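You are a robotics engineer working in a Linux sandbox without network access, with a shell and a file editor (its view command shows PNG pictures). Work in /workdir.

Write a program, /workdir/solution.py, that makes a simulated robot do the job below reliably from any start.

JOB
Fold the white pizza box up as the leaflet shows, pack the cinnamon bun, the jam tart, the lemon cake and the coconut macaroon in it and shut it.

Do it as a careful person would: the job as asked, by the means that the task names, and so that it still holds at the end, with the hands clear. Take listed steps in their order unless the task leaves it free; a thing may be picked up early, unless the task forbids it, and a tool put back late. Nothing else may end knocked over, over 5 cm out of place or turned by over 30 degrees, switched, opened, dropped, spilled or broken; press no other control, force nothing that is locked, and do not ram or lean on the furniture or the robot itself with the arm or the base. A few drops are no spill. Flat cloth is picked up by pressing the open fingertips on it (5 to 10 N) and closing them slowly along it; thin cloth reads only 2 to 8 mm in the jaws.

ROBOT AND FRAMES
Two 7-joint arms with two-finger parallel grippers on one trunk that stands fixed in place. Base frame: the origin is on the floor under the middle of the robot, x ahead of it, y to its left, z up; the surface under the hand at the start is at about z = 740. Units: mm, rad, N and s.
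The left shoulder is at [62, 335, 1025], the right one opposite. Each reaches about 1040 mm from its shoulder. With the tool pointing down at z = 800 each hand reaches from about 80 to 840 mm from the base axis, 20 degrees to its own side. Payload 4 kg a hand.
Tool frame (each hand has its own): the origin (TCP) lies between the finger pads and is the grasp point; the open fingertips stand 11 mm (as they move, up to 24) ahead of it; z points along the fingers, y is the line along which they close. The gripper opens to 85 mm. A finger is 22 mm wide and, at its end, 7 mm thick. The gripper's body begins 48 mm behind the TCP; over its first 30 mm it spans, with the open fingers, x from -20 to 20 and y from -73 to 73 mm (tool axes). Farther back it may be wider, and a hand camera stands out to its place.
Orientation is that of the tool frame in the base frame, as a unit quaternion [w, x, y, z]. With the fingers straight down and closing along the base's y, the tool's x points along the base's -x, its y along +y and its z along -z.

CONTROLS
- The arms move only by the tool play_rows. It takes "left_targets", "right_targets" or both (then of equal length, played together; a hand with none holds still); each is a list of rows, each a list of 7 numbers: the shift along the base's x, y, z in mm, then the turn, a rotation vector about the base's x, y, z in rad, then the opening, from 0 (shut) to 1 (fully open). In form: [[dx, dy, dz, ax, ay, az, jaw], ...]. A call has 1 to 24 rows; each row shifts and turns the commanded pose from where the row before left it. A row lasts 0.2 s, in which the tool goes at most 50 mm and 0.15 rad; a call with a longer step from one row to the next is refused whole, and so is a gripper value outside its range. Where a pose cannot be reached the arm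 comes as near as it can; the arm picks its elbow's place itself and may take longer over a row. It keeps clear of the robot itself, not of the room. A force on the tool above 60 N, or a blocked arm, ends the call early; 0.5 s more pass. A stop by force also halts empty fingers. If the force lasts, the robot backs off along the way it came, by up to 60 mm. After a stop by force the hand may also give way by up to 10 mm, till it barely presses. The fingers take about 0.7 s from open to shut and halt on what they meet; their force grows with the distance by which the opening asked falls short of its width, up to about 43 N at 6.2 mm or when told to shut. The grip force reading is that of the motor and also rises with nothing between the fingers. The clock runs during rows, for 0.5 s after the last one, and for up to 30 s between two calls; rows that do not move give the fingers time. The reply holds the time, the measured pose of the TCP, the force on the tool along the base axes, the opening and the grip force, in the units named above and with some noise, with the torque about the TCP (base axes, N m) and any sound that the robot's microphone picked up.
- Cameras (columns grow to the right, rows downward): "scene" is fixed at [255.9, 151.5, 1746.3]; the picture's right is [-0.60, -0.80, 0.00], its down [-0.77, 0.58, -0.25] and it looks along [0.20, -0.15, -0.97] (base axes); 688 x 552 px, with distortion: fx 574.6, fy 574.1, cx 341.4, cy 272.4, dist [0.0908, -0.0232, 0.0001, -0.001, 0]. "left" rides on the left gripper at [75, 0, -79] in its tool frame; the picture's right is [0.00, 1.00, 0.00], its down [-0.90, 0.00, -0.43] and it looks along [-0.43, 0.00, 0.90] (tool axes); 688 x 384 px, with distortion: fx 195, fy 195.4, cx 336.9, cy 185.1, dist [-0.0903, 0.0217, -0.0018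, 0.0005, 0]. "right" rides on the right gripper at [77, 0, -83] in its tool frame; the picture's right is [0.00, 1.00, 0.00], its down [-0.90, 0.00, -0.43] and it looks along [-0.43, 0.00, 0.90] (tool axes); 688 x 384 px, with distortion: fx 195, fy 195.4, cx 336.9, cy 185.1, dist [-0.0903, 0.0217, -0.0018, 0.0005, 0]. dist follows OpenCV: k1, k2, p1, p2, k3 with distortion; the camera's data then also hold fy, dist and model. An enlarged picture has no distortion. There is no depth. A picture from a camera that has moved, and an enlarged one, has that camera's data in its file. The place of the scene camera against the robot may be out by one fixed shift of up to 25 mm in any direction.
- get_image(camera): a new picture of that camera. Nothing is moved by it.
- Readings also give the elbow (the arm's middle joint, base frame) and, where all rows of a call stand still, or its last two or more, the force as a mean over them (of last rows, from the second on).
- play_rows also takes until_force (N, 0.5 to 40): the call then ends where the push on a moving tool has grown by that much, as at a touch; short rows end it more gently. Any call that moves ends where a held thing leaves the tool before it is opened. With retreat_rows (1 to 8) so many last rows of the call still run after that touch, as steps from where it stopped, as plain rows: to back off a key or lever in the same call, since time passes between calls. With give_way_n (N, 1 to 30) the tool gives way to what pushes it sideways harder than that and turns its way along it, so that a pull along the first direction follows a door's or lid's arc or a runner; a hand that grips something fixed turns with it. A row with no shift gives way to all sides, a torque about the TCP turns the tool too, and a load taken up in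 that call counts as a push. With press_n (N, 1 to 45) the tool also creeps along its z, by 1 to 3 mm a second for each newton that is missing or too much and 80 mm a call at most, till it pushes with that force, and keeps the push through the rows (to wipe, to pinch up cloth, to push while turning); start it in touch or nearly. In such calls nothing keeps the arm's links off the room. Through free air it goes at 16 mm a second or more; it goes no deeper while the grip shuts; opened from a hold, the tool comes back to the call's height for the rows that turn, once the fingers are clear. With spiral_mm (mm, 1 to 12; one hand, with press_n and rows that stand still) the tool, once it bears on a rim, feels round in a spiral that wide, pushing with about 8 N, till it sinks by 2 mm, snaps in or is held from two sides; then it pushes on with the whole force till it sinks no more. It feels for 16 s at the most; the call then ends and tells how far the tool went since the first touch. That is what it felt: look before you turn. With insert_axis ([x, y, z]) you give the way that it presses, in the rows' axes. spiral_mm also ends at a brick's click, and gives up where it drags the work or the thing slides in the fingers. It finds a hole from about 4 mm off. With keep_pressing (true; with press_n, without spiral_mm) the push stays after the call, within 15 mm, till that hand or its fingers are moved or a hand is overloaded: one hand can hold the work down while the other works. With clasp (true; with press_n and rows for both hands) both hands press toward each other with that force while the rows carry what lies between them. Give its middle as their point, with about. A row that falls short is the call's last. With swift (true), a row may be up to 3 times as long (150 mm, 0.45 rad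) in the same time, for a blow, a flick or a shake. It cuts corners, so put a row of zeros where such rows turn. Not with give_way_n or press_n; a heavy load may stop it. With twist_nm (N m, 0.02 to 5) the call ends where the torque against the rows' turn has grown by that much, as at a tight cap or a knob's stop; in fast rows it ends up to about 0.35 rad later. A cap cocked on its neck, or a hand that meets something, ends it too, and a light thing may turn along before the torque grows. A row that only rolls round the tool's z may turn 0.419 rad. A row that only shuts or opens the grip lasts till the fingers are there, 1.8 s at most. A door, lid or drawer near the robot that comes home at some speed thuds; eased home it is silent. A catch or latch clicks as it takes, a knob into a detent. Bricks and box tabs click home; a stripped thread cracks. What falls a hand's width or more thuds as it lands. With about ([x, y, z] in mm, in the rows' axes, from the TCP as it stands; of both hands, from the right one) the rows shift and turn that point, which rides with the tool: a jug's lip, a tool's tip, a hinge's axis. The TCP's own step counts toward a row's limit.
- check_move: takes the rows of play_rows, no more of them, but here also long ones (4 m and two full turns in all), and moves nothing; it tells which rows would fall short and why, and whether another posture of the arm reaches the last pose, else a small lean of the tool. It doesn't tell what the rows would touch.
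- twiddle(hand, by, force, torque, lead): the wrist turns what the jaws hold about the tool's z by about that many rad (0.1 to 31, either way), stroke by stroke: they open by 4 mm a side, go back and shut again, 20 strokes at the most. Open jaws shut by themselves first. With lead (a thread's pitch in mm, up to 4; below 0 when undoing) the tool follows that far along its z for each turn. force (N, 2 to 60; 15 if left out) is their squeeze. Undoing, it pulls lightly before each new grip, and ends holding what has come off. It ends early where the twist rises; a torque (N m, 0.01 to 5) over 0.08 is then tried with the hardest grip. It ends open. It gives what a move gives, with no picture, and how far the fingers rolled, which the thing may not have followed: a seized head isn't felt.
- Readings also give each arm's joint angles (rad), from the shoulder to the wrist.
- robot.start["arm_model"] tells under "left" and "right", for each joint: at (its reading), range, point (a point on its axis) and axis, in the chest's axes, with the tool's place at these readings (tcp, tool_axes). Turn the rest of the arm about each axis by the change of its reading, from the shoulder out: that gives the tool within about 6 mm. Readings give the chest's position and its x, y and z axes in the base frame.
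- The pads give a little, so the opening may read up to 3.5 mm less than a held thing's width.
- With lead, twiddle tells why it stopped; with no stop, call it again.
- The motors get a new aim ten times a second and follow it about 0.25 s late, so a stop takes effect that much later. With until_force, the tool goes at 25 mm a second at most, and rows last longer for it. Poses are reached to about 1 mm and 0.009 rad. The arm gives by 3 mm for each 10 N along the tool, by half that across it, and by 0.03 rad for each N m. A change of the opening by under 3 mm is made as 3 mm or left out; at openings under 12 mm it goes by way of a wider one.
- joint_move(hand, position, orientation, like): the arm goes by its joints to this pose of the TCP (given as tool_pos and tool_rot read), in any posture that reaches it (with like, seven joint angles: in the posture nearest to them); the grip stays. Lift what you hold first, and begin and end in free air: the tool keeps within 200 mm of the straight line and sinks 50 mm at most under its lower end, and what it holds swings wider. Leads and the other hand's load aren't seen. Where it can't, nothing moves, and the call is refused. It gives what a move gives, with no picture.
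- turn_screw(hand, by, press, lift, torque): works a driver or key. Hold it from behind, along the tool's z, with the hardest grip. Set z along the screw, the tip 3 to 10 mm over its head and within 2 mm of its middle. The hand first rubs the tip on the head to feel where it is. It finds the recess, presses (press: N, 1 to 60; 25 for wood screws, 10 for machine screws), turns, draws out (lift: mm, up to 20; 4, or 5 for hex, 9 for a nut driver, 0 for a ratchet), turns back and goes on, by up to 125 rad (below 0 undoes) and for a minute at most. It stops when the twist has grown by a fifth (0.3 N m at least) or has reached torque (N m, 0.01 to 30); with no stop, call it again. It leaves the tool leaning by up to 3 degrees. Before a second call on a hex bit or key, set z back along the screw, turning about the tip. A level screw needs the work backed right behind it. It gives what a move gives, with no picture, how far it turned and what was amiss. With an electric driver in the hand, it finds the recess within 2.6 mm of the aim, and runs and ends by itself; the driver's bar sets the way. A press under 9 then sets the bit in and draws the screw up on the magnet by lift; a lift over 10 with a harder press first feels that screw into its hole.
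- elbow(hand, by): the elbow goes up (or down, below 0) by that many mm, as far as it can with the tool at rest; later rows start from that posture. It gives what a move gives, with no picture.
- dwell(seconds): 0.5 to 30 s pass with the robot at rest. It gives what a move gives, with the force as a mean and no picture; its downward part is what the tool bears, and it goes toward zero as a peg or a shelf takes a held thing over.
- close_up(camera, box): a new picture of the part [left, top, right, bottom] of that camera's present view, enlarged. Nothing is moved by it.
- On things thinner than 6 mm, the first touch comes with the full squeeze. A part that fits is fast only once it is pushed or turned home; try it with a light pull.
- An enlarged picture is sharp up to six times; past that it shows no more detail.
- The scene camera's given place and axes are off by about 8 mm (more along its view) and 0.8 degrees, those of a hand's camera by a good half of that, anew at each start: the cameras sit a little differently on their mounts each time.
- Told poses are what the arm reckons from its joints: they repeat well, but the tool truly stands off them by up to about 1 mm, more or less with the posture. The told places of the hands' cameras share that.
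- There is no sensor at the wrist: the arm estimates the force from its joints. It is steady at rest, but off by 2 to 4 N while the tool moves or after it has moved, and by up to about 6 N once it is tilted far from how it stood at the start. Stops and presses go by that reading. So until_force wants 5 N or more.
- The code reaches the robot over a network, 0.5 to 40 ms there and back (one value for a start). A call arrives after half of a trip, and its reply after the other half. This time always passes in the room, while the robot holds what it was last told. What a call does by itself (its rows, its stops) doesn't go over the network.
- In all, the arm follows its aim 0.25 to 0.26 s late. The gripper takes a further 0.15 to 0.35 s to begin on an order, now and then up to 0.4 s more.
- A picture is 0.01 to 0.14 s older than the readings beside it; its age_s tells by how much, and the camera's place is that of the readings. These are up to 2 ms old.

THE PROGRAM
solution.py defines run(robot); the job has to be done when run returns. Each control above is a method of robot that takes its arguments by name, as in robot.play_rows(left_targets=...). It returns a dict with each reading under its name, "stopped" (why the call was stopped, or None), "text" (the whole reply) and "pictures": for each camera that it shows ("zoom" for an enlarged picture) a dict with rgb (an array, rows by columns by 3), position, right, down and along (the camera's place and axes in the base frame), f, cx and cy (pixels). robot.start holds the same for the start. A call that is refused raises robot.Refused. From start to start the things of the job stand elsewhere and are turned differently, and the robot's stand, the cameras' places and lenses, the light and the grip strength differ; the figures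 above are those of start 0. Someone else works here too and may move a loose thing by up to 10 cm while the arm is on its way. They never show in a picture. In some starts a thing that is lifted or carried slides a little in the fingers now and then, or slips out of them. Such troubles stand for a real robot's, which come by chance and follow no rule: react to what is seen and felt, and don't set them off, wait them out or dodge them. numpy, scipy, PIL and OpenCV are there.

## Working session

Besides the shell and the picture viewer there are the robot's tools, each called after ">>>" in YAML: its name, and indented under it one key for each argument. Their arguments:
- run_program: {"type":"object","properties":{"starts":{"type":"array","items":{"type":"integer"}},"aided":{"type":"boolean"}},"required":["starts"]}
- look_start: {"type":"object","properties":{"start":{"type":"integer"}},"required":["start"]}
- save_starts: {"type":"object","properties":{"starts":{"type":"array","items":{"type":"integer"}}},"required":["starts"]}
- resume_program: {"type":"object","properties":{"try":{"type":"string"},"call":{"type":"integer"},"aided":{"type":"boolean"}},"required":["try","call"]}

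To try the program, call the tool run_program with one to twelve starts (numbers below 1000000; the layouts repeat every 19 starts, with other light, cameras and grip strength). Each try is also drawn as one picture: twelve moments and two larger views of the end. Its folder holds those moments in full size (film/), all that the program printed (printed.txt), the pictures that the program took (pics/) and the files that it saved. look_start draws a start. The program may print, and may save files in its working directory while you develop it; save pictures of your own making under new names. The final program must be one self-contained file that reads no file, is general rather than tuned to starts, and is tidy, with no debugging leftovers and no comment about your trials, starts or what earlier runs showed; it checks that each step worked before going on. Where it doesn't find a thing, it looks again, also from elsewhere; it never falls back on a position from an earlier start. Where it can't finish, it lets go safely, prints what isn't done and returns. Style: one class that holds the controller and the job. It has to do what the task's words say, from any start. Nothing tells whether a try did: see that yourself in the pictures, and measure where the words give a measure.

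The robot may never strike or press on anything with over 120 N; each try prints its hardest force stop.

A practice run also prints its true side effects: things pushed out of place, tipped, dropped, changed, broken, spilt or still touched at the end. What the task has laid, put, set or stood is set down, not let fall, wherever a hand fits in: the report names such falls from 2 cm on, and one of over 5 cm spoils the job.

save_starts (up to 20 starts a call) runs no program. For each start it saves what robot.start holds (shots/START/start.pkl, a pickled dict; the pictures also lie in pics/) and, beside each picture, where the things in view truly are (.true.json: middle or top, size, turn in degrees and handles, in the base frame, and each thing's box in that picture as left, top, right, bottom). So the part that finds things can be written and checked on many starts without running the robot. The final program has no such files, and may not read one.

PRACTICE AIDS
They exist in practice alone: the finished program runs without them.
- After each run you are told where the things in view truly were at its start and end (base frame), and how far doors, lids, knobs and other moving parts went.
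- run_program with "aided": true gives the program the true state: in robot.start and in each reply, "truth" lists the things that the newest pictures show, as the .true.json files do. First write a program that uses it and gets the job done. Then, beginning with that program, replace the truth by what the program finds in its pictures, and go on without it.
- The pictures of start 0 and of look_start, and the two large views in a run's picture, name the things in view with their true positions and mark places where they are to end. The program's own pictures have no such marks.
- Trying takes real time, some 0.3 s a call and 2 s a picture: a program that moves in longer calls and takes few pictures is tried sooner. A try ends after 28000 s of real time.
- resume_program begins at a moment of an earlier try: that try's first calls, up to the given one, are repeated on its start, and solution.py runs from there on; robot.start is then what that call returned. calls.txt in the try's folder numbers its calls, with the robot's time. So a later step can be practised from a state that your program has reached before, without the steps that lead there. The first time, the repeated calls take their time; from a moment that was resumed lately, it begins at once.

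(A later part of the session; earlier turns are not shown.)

>>> run_program:
  starts: [4009,4010,4011,4012,4013,4014,4015,4016,4017]

```text
start 4009: the program ran to its end; ended at 940 s after 520 calls; force stops 0; side effects: none; picture: runs/092_start4009/film.png
truly, at the start (base frame, mm): white pizza box middle [530.0, -80.0, 741.0], turned 164.0 degrees; cinnamon bun middle [423.0, 157.0, 759.0], turned 9.0 degrees; white pizza box inside top [529.0, -82.0, 743.0], turned 164.0 degrees; jam tart middle [506.0, 170.0, 759.0], turned 89.0 degrees; lemon cake middle [410.0, 240.0, 760.0], turned 169.0 degrees; coconut macaroon middle [492.0, 253.0, 761.0], turned -111.0 degrees; white pizza box back wall middle [501.0, -183.0, 741.0], turned to -0.0 degrees (shut 90.0, open 0.0); white pizza box left side middle [627.0, -108.0, 741.0], turned to -0.0 degrees (shut 90.0, open 0.0); white pizza box left back ear middle [598.0, -210.0, 741.0], turned to 0.0 degrees (shut 90.0, open 0.0); white pizza box right side middle [432.0, -53.0, 741.0], turned to -0.0 degrees (shut 90.0, open 0.0); white pizza box right back ear middle [404.0, -155.0, 741.0], turned to 0.0 degrees (shut 90.0, open 0.0); white pizza box front wall middle [558.0, 22.0, 741.0], turned to -0.0 degrees (shut 90.0, open 0.0); white pizza box left front ear middle [656.0, -4.0, 741.0], turned to -0.0 degrees (shut 90.0, open 0.0); white pizza box wall top middle [566.0, 49.0, 741.0], turned to -0.0 degrees (shut 90.0, open 0.0); white pizza box lid middle [473.0, -280.0, 741.0], turned to 0.0 degrees (shut 90.0, open 0.0); white pizza box right front ear middle [462.0, 50.0, 741.0], turned to -0.0 degrees (shut 90.0, open 0.0)
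truly, at the end (base frame, mm): white pizza box middle [510.0, -69.0, 741.0], turned -179.0 degrees; cinnamon bun middle [538.0, -100.0, 753.0], turned 9.0 degrees; white pizza box inside top [510.0, -71.0, 743.0], turned -179.0 degrees; jam tart middle [482.0, -42.0, 753.0], turned 90.0 degrees; lemon cake middle [483.0, -98.0, 754.0], turned 174.0 degrees; coconut macaroon middle [538.0, -43.0, 755.0], turned -111.0 degrees; small cake board middle [458.0, 205.0, 744.0], turned -171.0 degrees; white pizza box right back ear middle [462.0, -148.0, 766.0], turned to 90.2 degrees (shut 90.0, open 0.0); white pizza box back wall middle [511.0, -152.0, 766.0], turned to 87.6 degrees (shut 90.0, open 0.0)
truly, parts that move: white pizza box back wall turns from 90 (shut) to 0 (open) degrees: -0 at the start, -0.4 to 90.5 on the way, 87.6 at the end; white pizza box left side turns from 90 (shut) to 0 (open) degrees: -0 at the start, -0 to 158.7 on the way, 90.2 at the end; white pizza box left back ear turns from 90 (shut) to 0 (open) degrees: 0 at the start, -71.3 to 170.6 on the way, 97.1 at the end; white pizza box right side turns from 90 (shut) to 0 (open) degrees: -0 at the start, -0 to 161 on the way, 90.4 at the end; white pizza box right back ear turns from 90 (shut) to 0 (open) degrees: 0 at the start, -78.9 to 160.8 on the way, 90.2 at the end; white pizza box front wall turns from 90 (shut) to 0 (open) degrees: -0 at the start, -0 to 91 on the way, 89.4 at the end; white pizza box left front ear turns from 90 (shut) to 0 (open) degrees: -0 at the start, -71.3 to 149.7 on the way, 89.6 at the end; white pizza box wall top turns from 90 (shut) to 0 (open) degrees: -0 at the start, -0.6 to 98.5 on the way, 90.9 at the end
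The box is folded, packed and shut.

start 4010: the program ran to its end; ended at 921 s after 542 calls; force stops 0; side effects: none; picture: runs/092_start4010/film.png
truly, at the start (base frame, mm): white pizza box middle [404.0, -196.0, 741.0], turned -173.0 degrees; cinnamon bun middle [508.0, 32.0, 759.0], turned 8.0 degrees; white pizza box inside top [404.0, -198.0, 743.0], turned -173.0 degrees; jam tart middle [591.0, 43.0, 759.0], turned 88.0 degrees; lemon cake middle [497.0, 115.0, 760.0], turned 168.0 degrees; coconut macaroon middle [580.0, 126.0, 761.0], turned -112.0 degrees; white pizza box left back ear middle [516.0, -289.0, 741.0], turned to 0.0 degrees (shut 90.0, open 0.0); white pizza box back wall middle [416.0, -302.0, 741.0], turned to -0.0 degrees (shut 90.0, open 0.0); white pizza box left side middle [504.0, -184.0, 741.0], turned to -0.0 degrees (shut 90.0, open 0.0); small cake board middle [544.0, 79.0, 744.0], turned -172.0 degrees; white pizza box left lid wing middle [519.0, -394.0, 741.0], turned to 0.0 degrees (shut 90.0, open 0.0); white pizza box lid middle [428.0, -402.0, 741.0], turned to 0.0 degrees (shut 90.0, open 0.0); white pizza box right back ear middle [316.0, -313.0, 741.0], turned to 0.0 degrees (shut 90.0, open 0.0); white pizza box right side middle [303.0, -208.0, 741.0], turned to 0.0 degrees (shut 90.0, open 0.0); white pizza box left front ear middle [491.0, -77.0, 741.0], turned to -0.0 degrees (shut 90.0, open 0.0); white pizza box front wall middle [391.0, -91.0, 741.0], turned to -0.0 degrees (shut 90.0, open 0.0)
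truly, at the end (base frame, mm): white pizza box middle [516.0, -144.0, 741.0], turned -178.0 degrees; cinnamon bun middle [545.0, -172.0, 753.0], turned 21.0 degrees; white pizza box inside top [516.0, -146.0, 743.0], turned -178.0 degrees; jam tart middle [488.0, -119.0, 753.0], turned 100.0 degrees; lemon cake middle [490.0, -175.0, 754.0], turned -178.0 degrees; coconut macaroon middle [543.0, -116.0, 755.0], turned -98.0 degrees; white pizza box right back ear middle [469.0, -224.0, 766.0], turned to 90.1 degrees (shut 90.0, open 0.0); white pizza box back wall middle [518.0, -227.0, 766.0], turned to 87.5 degrees (shut 90.0, open 0.0); white pizza box left back ear middle [567.0, -220.0, 766.0], turned to 91.6 degrees (shut 90.0, open 0.0); white pizza box right lid wing middle [445.0, -150.0, 774.0], turned to 94.4 degrees (shut 90.0, open 0.0); white pizza box lid middle [516.0, -152.0, 792.0], turned to 91.1 degrees (shut 90.0, open 0.0); white pizza box right side middle [439.0, -147.0, 766.0], turned to 90.0 degrees (shut 90.0, open 0.0)
truly, parts that move: white pizza box left back ear turns from 90 (shut) to 0 (open) degrees: 0 at the start, -71.6 to 167.1 on the way, 91.6 at the end; white pizza box back wall turns from 90 (shut) to 0 (open) degrees: -0 at the start, -0.1 to 90.5 on the way, 87.5 at the end; white pizza box left side turns from 90 (shut) to 0 (open) degrees: -0 at the start, -0 to 158.7 on the way, 90 at the end; white pizza box left lid wing turns from 90 (shut) to 0 (open) degrees: 0 at the start, 0 to 167.1 on the way, 97.7 at the end; white pizza box lid turns from 90 (shut) to 0 (open) degrees: 0 at the start, -1.5 to 91.1 on the way, 91.1 at the end; white pizza box right back ear turns from 90 (shut) to 0 (open) degrees: 0 at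 the start, -60.8 to 157.3 on the way, 90.1 at the end; white pizza box right side turns from 90 (shut) to 0 (open) degrees: 0 at the start, 0 to 155.5 on the way, 90 at the end; white pizza box left front ear turns from 90 (shut) to 0 (open) degrees: -0 at the start, -71.6 to 150.1 on the way, 89.6 at the end
The box is folded, packed and shut.

start 4011: the program ran to its end; ended at 890 s after 508 calls; force stops 0; side effects: none; picture: runs/092_start4011/film.png
truly, at the start (base frame, mm): white pizza box middle [507.0, -249.0, 741.0], turned -168.0 degrees; cinnamon bun middle [438.0, 136.0, 759.0], turned -15.0 degrees; white pizza box inside top [507.0, -251.0, 743.0], turned -168.0 degrees; jam tart middle [519.0, 115.0, 759.0], turned 65.0 degrees; lemon cake middle [459.0, 217.0, 760.0], turned 145.0 degrees; coconut macaroon middle [541.0, 196.0, 761.0], turned -135.0 degrees; white pizza box front wall middle [484.0, -145.0, 741.0], turned to -0.0 degrees (shut 90.0, open 0.0); white pizza box wall top middle [478.0, -118.0, 741.0], turned to -0.0 degrees (shut 90.0, open 0.0); white pizza box left front ear middle [582.0, -123.0, 741.0], turned to -0.0 degrees (shut 90.0, open 0.0); white pizza box left side middle [605.0, -228.0, 741.0], turned to -0.0 degrees (shut 90.0, open 0.0); white pizza box inner wall middle [472.0, -91.0, 741.0], turned to 0.0 degrees (shut 90.0, open 0.0); white pizza box right front ear middle [385.0, -166.0, 741.0], turned to -0.0 degrees (shut 90.0, open 0.0); white pizza box right side middle [408.0, -271.0, 741.0], turned to -0.0 degrees (shut 90.0, open 0.0); small cake board middle [489.0, 166.0, 744.0], turned 165.0 degrees; white pizza box back wall middle [529.0, -353.0, 741.0], turned to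 -0.0 degrees (shut 90.0, open 0.0); pizza box leaflet middle [779.0, -236.0, 873.0], turned -96.0 degrees
truly, at the end (base frame, mm): white pizza box middle [481.0, -46.0, 741.0], turned -179.0 degrees; cinnamon bun middle [508.0, -76.0, 753.0], turned -15.0 degrees; white pizza box inside top [481.0, -48.0, 743.0], turned -179.0 degrees; jam tart middle [454.0, -22.0, 753.0], turned 64.0 degrees; lemon cake middle [454.0, -77.0, 754.0], turned 145.0 degrees; coconut macaroon middle [508.0, -20.0, 755.0], turned -137.0 degrees; small cake board middle [489.0, 166.0, 744.0], turned 165.0 degrees; white pizza box right back ear middle [433.0, -122.0, 766.0], turned to 96.2 degrees (shut 90.0, open 0.0); white pizza box back wall middle [482.0, -128.0, 766.0], turned to 88.3 degrees (shut 90.0, open 0.0)
truly, parts that move: white pizza box front wall turns from 90 (shut) to 0 (open) degrees: -0 at the start, -0 to 91.2 on the way, 89.5 at the end; white pizza box wall top turns from 90 (shut) to 0 (open) degrees: -0 at the start, -1.8 to 98.4 on the way, 82.5 at the end; white pizza box left front ear turns from 90 (shut) to 0 (open) degrees: -0 at the start, -74.9 to 149.7 on the way, 89.6 at the end; white pizza box left side turns from 90 (shut) to 0 (open) degrees: -0 at the start, -0 to 159.8 on the way, 90.2 at the end; white pizza box inner wall turns from 90 (shut) to 0 (open) degrees: 0 at the start, 0 to 99.5 on the way, 96.6 at the end; white pizza box right front ear turns from 90 (shut) to 0 (open) degrees: -0 at the start, -76.5 to 148.5 on the way, 89.6 at the end; white pizza box right side turns from 90 (shut) to 0 (open) degrees: -0 at the start, -0 to 160.3 on the way, 90.2 at the end; white pizza box back wall turns from 90 (shut) to 0 (open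) degrees: -0 at the start, -0.4 to 90.8 on the way, 88.3 at the end
The box is folded, packed and shut.

start 4012: the program ran to its end; ended at 944 s after 526 calls; force stops 0; side effects: none; picture: runs/092_start4012/film.png
truly, at the start (base frame, mm): white pizza box middle [499.0, -277.0, 741.0], turned 177.0 degrees; cinnamon bun middle [423.0, 219.0, 759.0], turned -113.0 degrees; white pizza box inside top [499.0, -279.0, 743.0], turned 177.0 degrees; jam tart middle [391.0, 142.0, 759.0], turned -33.0 degrees; lemon cake middle [501.0, 187.0, 760.0], turned 47.0 degrees; coconut macaroon middle [468.0, 109.0, 761.0], turned 127.0 degrees; small cake board middle [446.0, 164.0, 744.0], turned 67.0 degrees; white pizza box right front ear middle [404.0, -165.0, 742.0], turned to 0.0 degrees (shut 90.0, open 0.0); white pizza box wall top middle [506.0, -144.0, 742.0], turned to -0.0 degrees (shut 90.0, open 0.0); white pizza box front wall middle [505.0, -171.0, 742.0], turned to 0.0 degrees (shut 90.0, open 0.0); white pizza box inner wall middle [508.0, -116.0, 742.0], turned to -0.0 degrees (shut 90.0, open 0.0); white pizza box right side middle [398.0, -272.0, 741.0], turned to 0.0 degrees (shut 90.0, open 0.0); white pizza box left front ear middle [606.0, -176.0, 741.0], turned to -0.0 degrees (shut 90.0, open 0.0); pizza box leaflet middle [730.0, -207.0, 873.0], turned -94.0 degrees; white pizza box left side middle [600.0, -283.0, 741.0], turned to -0.0 degrees (shut 90.0, open 0.0); white pizza box right back ear middle [392.0, -378.0, 741.0], turned to 0.0 degrees (shut 90.0, open 0.0)
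truly, at the end (base frame, mm): white pizza box middle [394.0, -251.0, 741.0], turned -169.0 degrees; cinnamon bun middle [426.0, -276.0, 753.0], turned -110.0 degrees; white pizza box inside top [395.0, -252.0, 743.0], turned -169.0 degrees; jam tart middle [361.0, -230.0, 753.0], turned -33.0 degrees; lemon cake middle [373.0, -285.0, 754.0], turned 45.0 degrees; coconut macaroon middle [417.0, -221.0, 755.0], turned 131.0 degrees; white pizza box back wall middle [410.0, -332.0, 766.0], turned to 87.5 degrees (shut 90.0, open 0.0); white pizza box right back ear middle [362.0, -336.0, 766.0], turned to 91.0 degrees (shut 90.0, open 0.0); white pizza box left back ear middle [457.0, -318.0, 766.0], turned to 90.9 degrees (shut 90.0, open 0.0); white pizza box lid middle [396.0, -258.0, 790.0], turned to 92.5 degrees (shut 90.0, open 0.0); white pizza box right lid wing middle [326.0, -268.0, 772.0], turned to 93.7 degrees (shut 90.0, open 0.0); white pizza box right side middle [320.0, -265.0, 766.0], turned to 90.8 degrees (shut 90.0, open 0.0); white pizza box left lid wing middle [465.0, -241.0, 772.0], turned to 93.8 degrees (shut 90.0, open 0.0); white pizza box left side middle [469.0, -236.0, 766.0], turned to 90.6 degrees (shut 90.0, open 0.0); white pizza box wall top middle [379.0, -174.0, 791.0], turned to 88.3 degrees (shut 90.0, open 0.0); small red t-shirt middle [671.0, -598.0, 769.0], its own corners (two of the hem, then the upper outer ends) [[594.0, -606.0, 741.0], [667.0, -597.0, 741.0], [723.0, -699.0, 741.0], [612.0, -525.0, 745.0]], the middle of its top edge [758.0, -623.0, 745.0], 21% lying open
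truly, parts that move: white pizza box right front ear turns from 90 (shut) to 0 (open) degrees: 0 at the start, -77.3 to 151.2 on the way, 89.6 at the end; white pizza box wall top turns from 90 (shut) to 0 (open) degrees: -0 at the start, -0 to 98.7 on the way, 88.3 at the end; white pizza box front wall turns from 90 (shut) to 0 (open) degrees: 0 at the start, 0 to 91.1 on the way, 89.4 at the end; white pizza box inner wall turns from 90 (shut) to 0 (open) degrees: -0 at the start, -6.8 to 107.5 on the way, 90.8 at the end; white pizza box right side turns from 90 (shut) to 0 (open) degrees: 0 at the start, 0 to 160.5 on the way, 90.8 at the end; white pizza box left front ear turns from 90 (shut) to 0 (open) degrees: -0 at the start, -74.2 to 147.7 on the way, 89.6 at the end; white pizza box left side turns from 90 (shut) to 0 (open) degrees: -0 at the start, -0 to 159.5 on the way, 90.6 at the end; white pizza box right back ear turns from 90 (shut) to 0 (open) degrees: 0 at the start, -77.3 to 165.8 on the way, 91 at the end
The box is folded, packed and shut.

start 4013: the program ran to its end; ended at 914 s after 517 calls; force stops 0; side effects: none; picture: runs/092_start4013/film.png
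truly, at the start (base frame, mm): white pizza box middle [498.0, -174.0, 741.0], turned -167.0 degrees; cinnamon bun middle [626.0, 137.0, 759.0], turned 125.0 degrees; white pizza box inside top [499.0, -176.0, 743.0], turned -167.0 degrees; jam tart middle [577.0, 206.0, 759.0], turned -155.0 degrees; lemon cake middle [557.0, 88.0, 760.0], turned -75.0 degrees; coconut macaroon middle [508.0, 157.0, 761.0], turned 5.0 degrees; white pizza box front wall middle [475.0, -70.0, 741.0], turned to -0.0 degrees (shut 90.0, open 0.0); white pizza box right side middle [400.0, -196.0, 741.0], turned to -0.0 degrees (shut 90.0, open 0.0); small cake board middle [567.0, 147.0, 744.0], turned -55.0 degrees; white pizza box right front ear middle [376.0, -92.0, 741.0], turned to -0.0 degrees (shut 90.0, open 0.0); white pizza box wall top middle [469.0, -43.0, 741.0], turned to -0.0 degrees (shut 90.0, open 0.0); white pizza box inner wall middle [463.0, -16.0, 741.0], turned to 0.0 degrees (shut 90.0, open 0.0); white pizza box left side middle [597.0, -152.0, 741.0], turned to -0.0 degrees (shut 90.0, open 0.0); white pizza box left front ear middle [573.0, -47.0, 741.0], turned to -0.0 degrees (shut 90.0, open 0.0); white pizza box back wall middle [522.0, -278.0, 741.0], turned to -0.0 degrees (shut 90.0, open 0.0); white pizza box right back ear middle [423.0, -300.0, 741.0], turned to 0.0 degrees (shut 90.0, open 0.0)
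truly, at the end (base frame, mm): white pizza box middle [510.0, -68.0, 741.0], turned 179.0 degrees; cinnamon bun middle [538.0, -100.0, 753.0], turned 125.0 degrees; white pizza box inside top [510.0, -70.0, 743.0], turned 179.0 degrees; jam tart middle [483.0, -41.0, 753.0], turned -154.0 degrees; lemon cake middle [481.0, -97.0, 754.0], turned -75.0 degrees; coconut macaroon middle [536.0, -41.0, 755.0], turned 4.0 degrees; white pizza box right back ear middle [460.0, -143.0, 765.0], turned to 94.9 degrees (shut 90.0, open 0.0); white pizza box back wall middle [508.0, -151.0, 766.0], turned to 87.8 degrees (shut 90.0, open 0.0)
truly, parts that move: white pizza box front wall turns from 90 (shut) to 0 (open) degrees: -0 at the start, -0 to 91 on the way, 89.4 at the end; white pizza box right side turns from 90 (shut) to 0 (open) degrees: -0 at the start, -0 to 160.5 on the way, 91 at the end; white pizza box right front ear turns from 90 (shut) to 0 (open) degrees: -0 at the start, -77.3 to 149.9 on the way, 89.6 at the end; white pizza box wall top turns from 90 (shut) to 0 (open) degrees: -0 at the start, -0 to 98.3 on the way, 91 at the end; white pizza box inner wall turns from 90 (shut) to 0 (open) degrees: 0 at the start, -3.5 to 108.7 on the way, 88.1 at the end; white pizza box left side turns from 90 (shut) to 0 (open) degrees: -0 at the start, -0 to 159.8 on the way, 90.4 at the end; white pizza box left front ear turns from 90 (shut) to 0 (open) degrees: -0 at the start, -75.1 to 148 on the way, 89.6 at the end; white pizza box back wall turns from 90 (shut) to 0 (open) degrees: -0 at the start, -0.4 to 90.8 on the way, 87.8 at the end
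The box is folded, packed and shut.

start 4014: the program ran to its end; ended at 921 s after 521 calls; force stops 0; side effects: none; picture: runs/092_start4014/film.png
truly, at the start (base frame, mm): white pizza box middle [417.0, -92.0, 741.0], turned 160.0 degrees; cinnamon bun middle [390.0, 277.0, 759.0], turned 28.0 degrees; white pizza box inside top [417.0, -93.0, 743.0], turned 160.0 degrees; jam tart middle [464.0, 316.0, 759.0], turned 108.0 degrees; lemon cake middle [351.0, 351.0, 760.0], turned -172.0 degrees; coconut macaroon middle [425.0, 390.0, 761.0], turned -92.0 degrees; white pizza box right front ear middle [360.0, 44.0, 741.0], turned to -0.0 degrees (shut 90.0, open 0.0); white pizza box right side middle [323.0, -57.0, 741.0], turned to -0.0 degrees (shut 90.0, open 0.0); white pizza box front wall middle [454.0, 8.0, 741.0], turned to -0.0 degrees (shut 90.0, open 0.0); white pizza box wall top middle [464.0, 34.0, 741.0], turned to -0.0 degrees (shut 90.0, open 0.0); white pizza box inner wall middle [473.0, 60.0, 741.0], turned to 0.0 degrees (shut 90.0, open 0.0); white pizza box right back ear middle [286.0, -156.0, 741.0], turned to 0.0 degrees (shut 90.0, open 0.0); white pizza box left front ear middle [549.0, -26.0, 741.0], turned to -0.0 degrees (shut 90.0, open 0.0); white pizza box left side middle [512.0, -127.0, 741.0], turned to -0.0 degrees (shut 90.0, open 0.0); white pizza box back wall middle [381.0, -191.0, 741.0], turned to -0.0 degrees (shut 90.0, open 0.0); white pizza box left back ear middle [476.0, -226.0, 741.0], turned to 0.0 degrees (shut 90.0, open 0.0)
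truly, at the end (base frame, mm): white pizza box middle [405.0, 101.0, 741.0], turned -179.0 degrees; cinnamon bun middle [435.0, 73.0, 753.0], turned 29.0 degrees; white pizza box inside top [405.0, 99.0, 743.0], turned -179.0 degrees; jam tart middle [377.0, 125.0, 753.0], turned 109.0 degrees; lemon cake middle [378.0, 71.0, 754.0], turned -172.0 degrees; coconut macaroon middle [430.0, 130.0, 755.0], turned -91.0 degrees; small cake board middle [408.0, 334.0, 744.0], turned -152.0 degrees; small red t-shirt middle [673.0, -450.0, 772.0], its own corners (two of the hem, then the upper outer ends) [[594.0, -455.0, 741.0], [666.0, -447.0, 741.0], [722.0, -549.0, 741.0], [618.0, -374.0, 741.0]], the middle of its top edge [757.0, -473.0, 745.0], 20% lying open; white pizza box wall top middle [403.0, 179.0, 790.0], turned to 90.9 degrees (shut 90.0, open 0.0); white pizza box front wall middle [403.0, 182.0, 766.0], turned to 89.4 degrees (shut 90.0, open 0.0); white pizza box left front ear middle [450.0, 180.0, 766.0], turned to 89.6 degrees (shut 90.0, open 0.0); white pizza box inner wall middle [403.0, 175.0, 766.0], turned to 88.3 degrees (shut 90.0, open 0.0); white pizza box lid flap middle [403.0, 171.0, 769.0], turned to 87.1 degrees (shut 90.0, open 0.0)
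truly, parts that move: white pizza box right front ear turns from 90 (shut) to 0 (open) degrees: -0 at the start, -76.5 to 146.5 on the way, 89.6 at the end; white pizza box right side turns from 90 (shut) to 0 (open) degrees: -0 at the start, -0 to 160.2 on the way, 90 at the end; white pizza box front wall turns from 90 (shut) to 0 (open) degrees: -0 at the start, -0 to 91.2 on the way, 89.4 at the end; white pizza box wall top turns from 90 (shut) to 0 (open) degrees: -0 at the start, -3.6 to 98.2 on the way, 90.9 at the end; white pizza box inner wall turns from 90 (shut) to 0 (open) degrees: 0 at the start, 0 to 109.2 on the way, 88.3 at the end; white pizza box right back ear turns from 90 (shut) to 0 (open) degrees: 0 at the start, -76.4 to 164.3 on the way, 93.7 at the end; white pizza box left front ear turns from 90 (shut) to 0 (open) degrees: -0 at the start, -74.1 to 151.8 on the way, 89.6 at the end; white pizza box left side turns from 90 (shut) to 0 (open) degrees: -0 at the start, -0 to 159.5 on the way, 90.5 at the end
The box is folded, packed and shut.

start 4015: the program ran to its end; ended at 960 s after 537 calls; force stops 0; side effects: none; picture: runs/092_start4015/film.png
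truly, at the start (base frame, mm): white pizza box middle [588.0, -57.0, 741.0], turned 166.0 degrees; cinnamon bun middle [502.0, 245.0, 759.0], turned 13.0 degrees; white pizza box inside top [587.0, -59.0, 743.0], turned 166.0 degrees; jam tart middle [584.0, 264.0, 759.0], turned 93.0 degrees; lemon cake middle [483.0, 327.0, 760.0], turned 173.0 degrees; coconut macaroon middle [565.0, 346.0, 761.0], turned -107.0 degrees; white pizza box right side middle [489.0, -33.0, 741.0], turned to -0.0 degrees (shut 90.0, open 0.0); white pizza box right back ear middle [465.0, -136.0, 741.0], turned to 0.0 degrees (shut 90.0, open 0.0); small cake board middle [533.0, 295.0, 744.0], turned -167.0 degrees; white pizza box right front ear middle [515.0, 71.0, 741.0], turned to -0.0 degrees (shut 90.0, open 0.0); white pizza box back wall middle [563.0, -161.0, 741.0], turned to -0.0 degrees (shut 90.0, open 0.0); white pizza box front wall middle [613.0, 46.0, 741.0], turned to -0.0 degrees (shut 90.0, open 0.0); white pizza box right lid wing middle [450.0, -240.0, 741.0], turned to 0.0 degrees (shut 90.0, open 0.0); white pizza box wall top middle [619.0, 73.0, 741.0], turned to -0.0 degrees (shut 90.0, open 0.0); white pizza box inner wall middle [626.0, 100.0, 741.0], turned to 0.0 degrees (shut 90.0, open 0.0); white pizza box lid middle [539.0, -259.0, 741.0], turned to 0.0 degrees (shut 90.0, open 0.0)
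truly, at the end (base frame, mm): white pizza box middle [517.0, -46.0, 741.0], turned -180.0 degrees; cinnamon bun middle [545.0, -75.0, 753.0], turned 13.0 degrees; white pizza box inside top [517.0, -47.0, 743.0], turned -180.0 degrees; jam tart middle [488.0, -20.0, 753.0], turned 93.0 degrees; lemon cake middle [489.0, -77.0, 754.0], turned 173.0 degrees; coconut macaroon middle [545.0, -19.0, 755.0], turned -107.0 degrees; small cake board middle [533.0, 295.0, 744.0], turned -167.0 degrees; white pizza box right back ear middle [468.0, -124.0, 766.0], turned to 90.8 degrees (shut 90.0, open 0.0)
truly, parts that move: white pizza box right side turns from 90 (shut) to 0 (open) degrees: -0 at the start, -0 to 159.7 on the way, 90.2 at the end; white pizza box right back ear turns from 90 (shut) to 0 (open) degrees: 0 at the start, -74.8 to 159.2 on the way, 90.8 at the end; white pizza box right front ear turns from 90 (shut) to 0 (open) degrees: -0 at the start, -74.9 to 147.3 on the way, 89.6 at the end; white pizza box back wall turns from 90 (shut) to 0 (open) degrees: -0 at the start, -0.1 to 90.6 on the way, 87.5 at the end; white pizza box front wall turns from 90 (shut) to 0 (open) degrees: -0 at the start, -0 to 91 on the way, 89.4 at the end; white pizza box right lid wing turns from 90 (shut) to 0 (open) degrees: 0 at the start, 0 to 163.2 on the way, 95.3 at the end; white pizza box wall top turns from 90 (shut) to 0 (open) degrees: -0 at the start, -0.5 to 98.2 on the way, 91.1 at the end; white pizza box inner wall turns from 90 (shut) to 0 (open) degrees: 0 at the start, -1.4 to 109.2 on the way, 88.1 at the end
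The box is folded, packed and shut.

start 4016: the program ran to its end; ended at 915 s after 516 calls; force stops 0; side effects: none; picture: runs/092_start4016/film.png
truly, at the start (base frame, mm): white pizza box middle [369.0, -206.0, 741.0], turned -146.0 degrees; cinnamon bun middle [333.0, 201.0, 759.0], turned -98.0 degrees; white pizza box inside top [370.0, -208.0, 743.0], turned -146.0 degrees; jam tart middle [321.0, 117.0, 759.0], turned -18.0 degrees; lemon cake middle [417.0, 189.0, 760.0], turned 62.0 degrees; coconut macaroon middle [404.0, 105.0, 761.0], turned 142.0 degrees; white pizza box left back ear middle [511.0, -238.0, 741.0], turned to 0.0 degrees (shut 90.0, open 0.0); white pizza box left lid wing middle [561.0, -331.0, 741.0], turned to 0.0 degrees (shut 90.0, open 0.0); white pizza box back wall middle [427.0, -295.0, 741.0], turned to -0.0 degrees (shut 90.0, open 0.0); pizza box leaflet middle [729.0, -184.0, 873.0], turned -93.0 degrees; white pizza box lid middle [483.0, -379.0, 741.0], turned to 0.0 degrees (shut 90.0, open 0.0); small cake board middle [369.0, 153.0, 744.0], turned 82.0 degrees; white pizza box left side middle [453.0, -150.0, 741.0], turned to -0.0 degrees (shut 90.0, open 0.0); white pizza box right back ear middle [343.0, -350.0, 741.0], turned to 0.0 degrees (shut 90.0, open 0.0); white pizza box lid flap middle [537.0, -459.0, 741.0], turned to 0.0 degrees (shut 90.0, open 0.0); white pizza box right lid wing middle [410.0, -432.0, 741.0], turned to 0.0 degrees (shut 90.0, open 0.0)
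truly, at the end (base frame, mm): white pizza box middle [398.0, -228.0, 741.0], turned -169.0 degrees; cinnamon bun middle [431.0, -252.0, 753.0], turned -98.0 degrees; white pizza box inside top [399.0, -230.0, 743.0], turned -169.0 degrees; jam tart middle [366.0, -208.0, 753.0], turned -19.0 degrees; lemon cake middle [377.0, -264.0, 754.0], turned 62.0 degrees; coconut macaroon middle [421.0, -196.0, 755.0], turned 141.0 degrees; white pizza box right back ear middle [366.0, -313.0, 766.0], turned to 92.6 degrees (shut 90.0, open 0.0); white pizza box back wall middle [415.0, -309.0, 766.0], turned to 87.6 degrees (shut 90.0, open 0.0); white pizza box left back ear middle [462.0, -294.0, 766.0], turned to 92.5 degrees (shut 90.0, open 0.0); white pizza box lid middle [400.0, -235.0, 792.0], turned to 91.3 degrees (shut 90.0, open 0.0); white pizza box right lid wing middle [330.0, -246.0, 773.0], turned to 94.9 degrees (shut 90.0, open 0.0); white pizza box right side middle [324.0, -243.0, 766.0], turned to 90.4 degrees (shut 90.0, open 0.0); white pizza box left lid wing middle [467.0, -218.0, 773.0], turned to 97.2 degrees (shut 90.0, open 0.0); white pizza box left side middle [473.0, -213.0, 766.0], turned to 90.0 degrees (shut 90.0, open 0.0); small red t-shirt middle [673.0, -551.0, 772.0], its own corners (two of the hem, then the upper outer ends) [[594.0, -555.0, 741.0], [666.0, -547.0, 741.0], [722.0, -649.0, 741.0], [618.0, -474.0, 741.0]], the middle of its top edge [757.0, -573.0, 745.0], 20% lying open; white pizza box wall top middle [383.0, -151.0, 790.0], turned to 90.8 degrees (shut 90.0, open 0.0)
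truly, parts that move: white pizza box left back ear turns from 90 (shut) to 0 (open) degrees: 0 at the start, -73.2 to 163.9 on the way, 92.5 at the end; white pizza box left lid wing turns from 90 (shut) to 0 (open) degrees: 0 at the start, 0 to 166.7 on the way, 97.2 at the end; white pizza box back wall turns from 90 (shut) to 0 (open) degrees: -0 at the start, -0.8 to 90.7 on the way, 87.6 at the end; white pizza box lid turns from 90 (shut) to 0 (open) degrees: 0 at the start, -1.5 to 91.3 on the way, 91.3 at the end; white pizza box left side turns from 90 (shut) to 0 (open) degrees: -0 at the start, -0 to 159.2 on the way, 90 at the end; white pizza box right back ear turns from 90 (shut) to 0 (open) degrees: 0 at the start, -75.8 to 163.7 on the way, 92.6 at the end; white pizza box lid flap turns from 90 (shut) to 0 (open) degrees: 0 at the start, -1.8 to 109.7 on the way, 88.2 at the end; white pizza box right lid wing turns from 90 (shut) to 0 (open) degrees: 0 at the start, 0 to 162.2 on the way, 94.9 at the end
The box is folded, packed and shut.

start 4017: the program ran to its end; ended at 919 s after 521 calls; force stops 0; side effects: none; picture: runs/092_start4017/film.png
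truly, at the start (base frame, mm): white pizza box middle [619.0, -272.0, 741.0], turned 158.0 degrees; cinnamon bun middle [530.0, 25.0, 759.0], turned 48.0 degrees; white pizza box inside top [619.0, -274.0, 743.0], turned 158.0 degrees; jam tart middle [587.0, 88.0, 759.0], turned 128.0 degrees; lemon cake middle [468.0, 82.0, 760.0], turned -152.0 degrees; coconut macaroon middle [524.0, 144.0, 761.0], turned -72.0 degrees; small cake board middle [527.0, 85.0, 744.0], turned -132.0 degrees; white pizza box right side middle [525.0, -235.0, 741.0], turned to -0.0 degrees (shut 90.0, open 0.0); white pizza box right back ear middle [487.0, -333.0, 741.0], turned to 0.0 degrees (shut 90.0, open 0.0); white pizza box right front ear middle [565.0, -135.0, 741.0], turned to -0.0 degrees (shut 90.0, open 0.0); white pizza box back wall middle [580.0, -371.0, 741.0], turned to -0.0 degrees (shut 90.0, open 0.0); white pizza box front wall middle [659.0, -174.0, 741.0], turned to -0.0 degrees (shut 90.0, open 0.0); white pizza box wall top middle [669.0, -148.0, 741.0], turned to -0.0 degrees (shut 90.0, open 0.0); white pizza box inner wall middle [679.0, -122.0, 741.0], turned to 0.0 degrees (shut 90.0, open 0.0); white pizza box right lid wing middle [457.0, -434.0, 741.0], turned to 0.0 degrees (shut 90.0, open 0.0); white pizza box left side middle [713.0, -310.0, 741.0], turned to -0.0 degrees (shut 90.0, open 0.0)
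truly, at the end (base frame, mm): white pizza box middle [509.0, -137.0, 741.0], turned -171.0 degrees; cinnamon bun middle [541.0, -163.0, 753.0], turned 48.0 degrees; white pizza box inside top [510.0, -139.0, 743.0], turned -171.0 degrees; jam tart middle [478.0, -116.0, 753.0], turned 129.0 degrees; lemon cake middle [487.0, -171.0, 754.0], turned -153.0 degrees; coconut macaroon middle [532.0, -107.0, 755.0], turned -72.0 degrees; white pizza box right back ear middle [473.0, -220.0, 766.0], turned to 93.4 degrees (shut 90.0, open 0.0); white pizza box back wall middle [522.0, -219.0, 766.0], turned to 87.7 degrees (shut 90.0, open 0.0); white pizza box left back ear middle [569.0, -205.0, 766.0], turned to 93.4 degrees (shut 90.0, open 0.0); white pizza box right lid wing middle [440.0, -151.0, 774.0], turned to 94.2 degrees (shut 90.0, open 0.0); white pizza box right side middle [434.0, -149.0, 766.0], turned to 90.3 degrees (shut 90.0, open 0.0); white pizza box lid middle [510.0, -144.0, 792.0], turned to 90.8 degrees (shut 90.0, open 0.0)
truly, parts that move: white pizza box right side turns from 90 (shut) to 0 (open) degrees: -0 at the start, -0 to 160.4 on the way, 90.3 at the end; white pizza box right back ear turns from 90 (shut) to 0 (open) degrees: 0 at the start, -76.8 to 168.2 on the way, 93.4 at the end; white pizza box right front ear turns from 90 (shut) to 0 (open) degrees: -0 at the start, -76.9 to 151 on the way, 89.6 at the end; white pizza box back wall turns from 90 (shut) to 0 (open) degrees: -0 at the start, -0 to 90.7 on the way, 87.7 at the end; white pizza box front wall turns from 90 (shut) to 0 (open) degrees: -0 at the start, -0 to 91.1 on the way, 89.5 at the end; white pizza box wall top turns from 90 (shut) to 0 (open) degrees: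 -0 at the start, -1.9 to 98.4 on the way, 82.6 at the end; white pizza box inner wall turns from 90 (shut) to 0 (open) degrees: 0 at the start, -0.3 to 102.9 on the way, 96.5 at the end; white pizza box right lid wing turns from 90 (shut) to 0 (open) degrees: 0 at the start, 0 to 161.1 on the way, 94.2 at the end
The box is folded, packed and shut.
```

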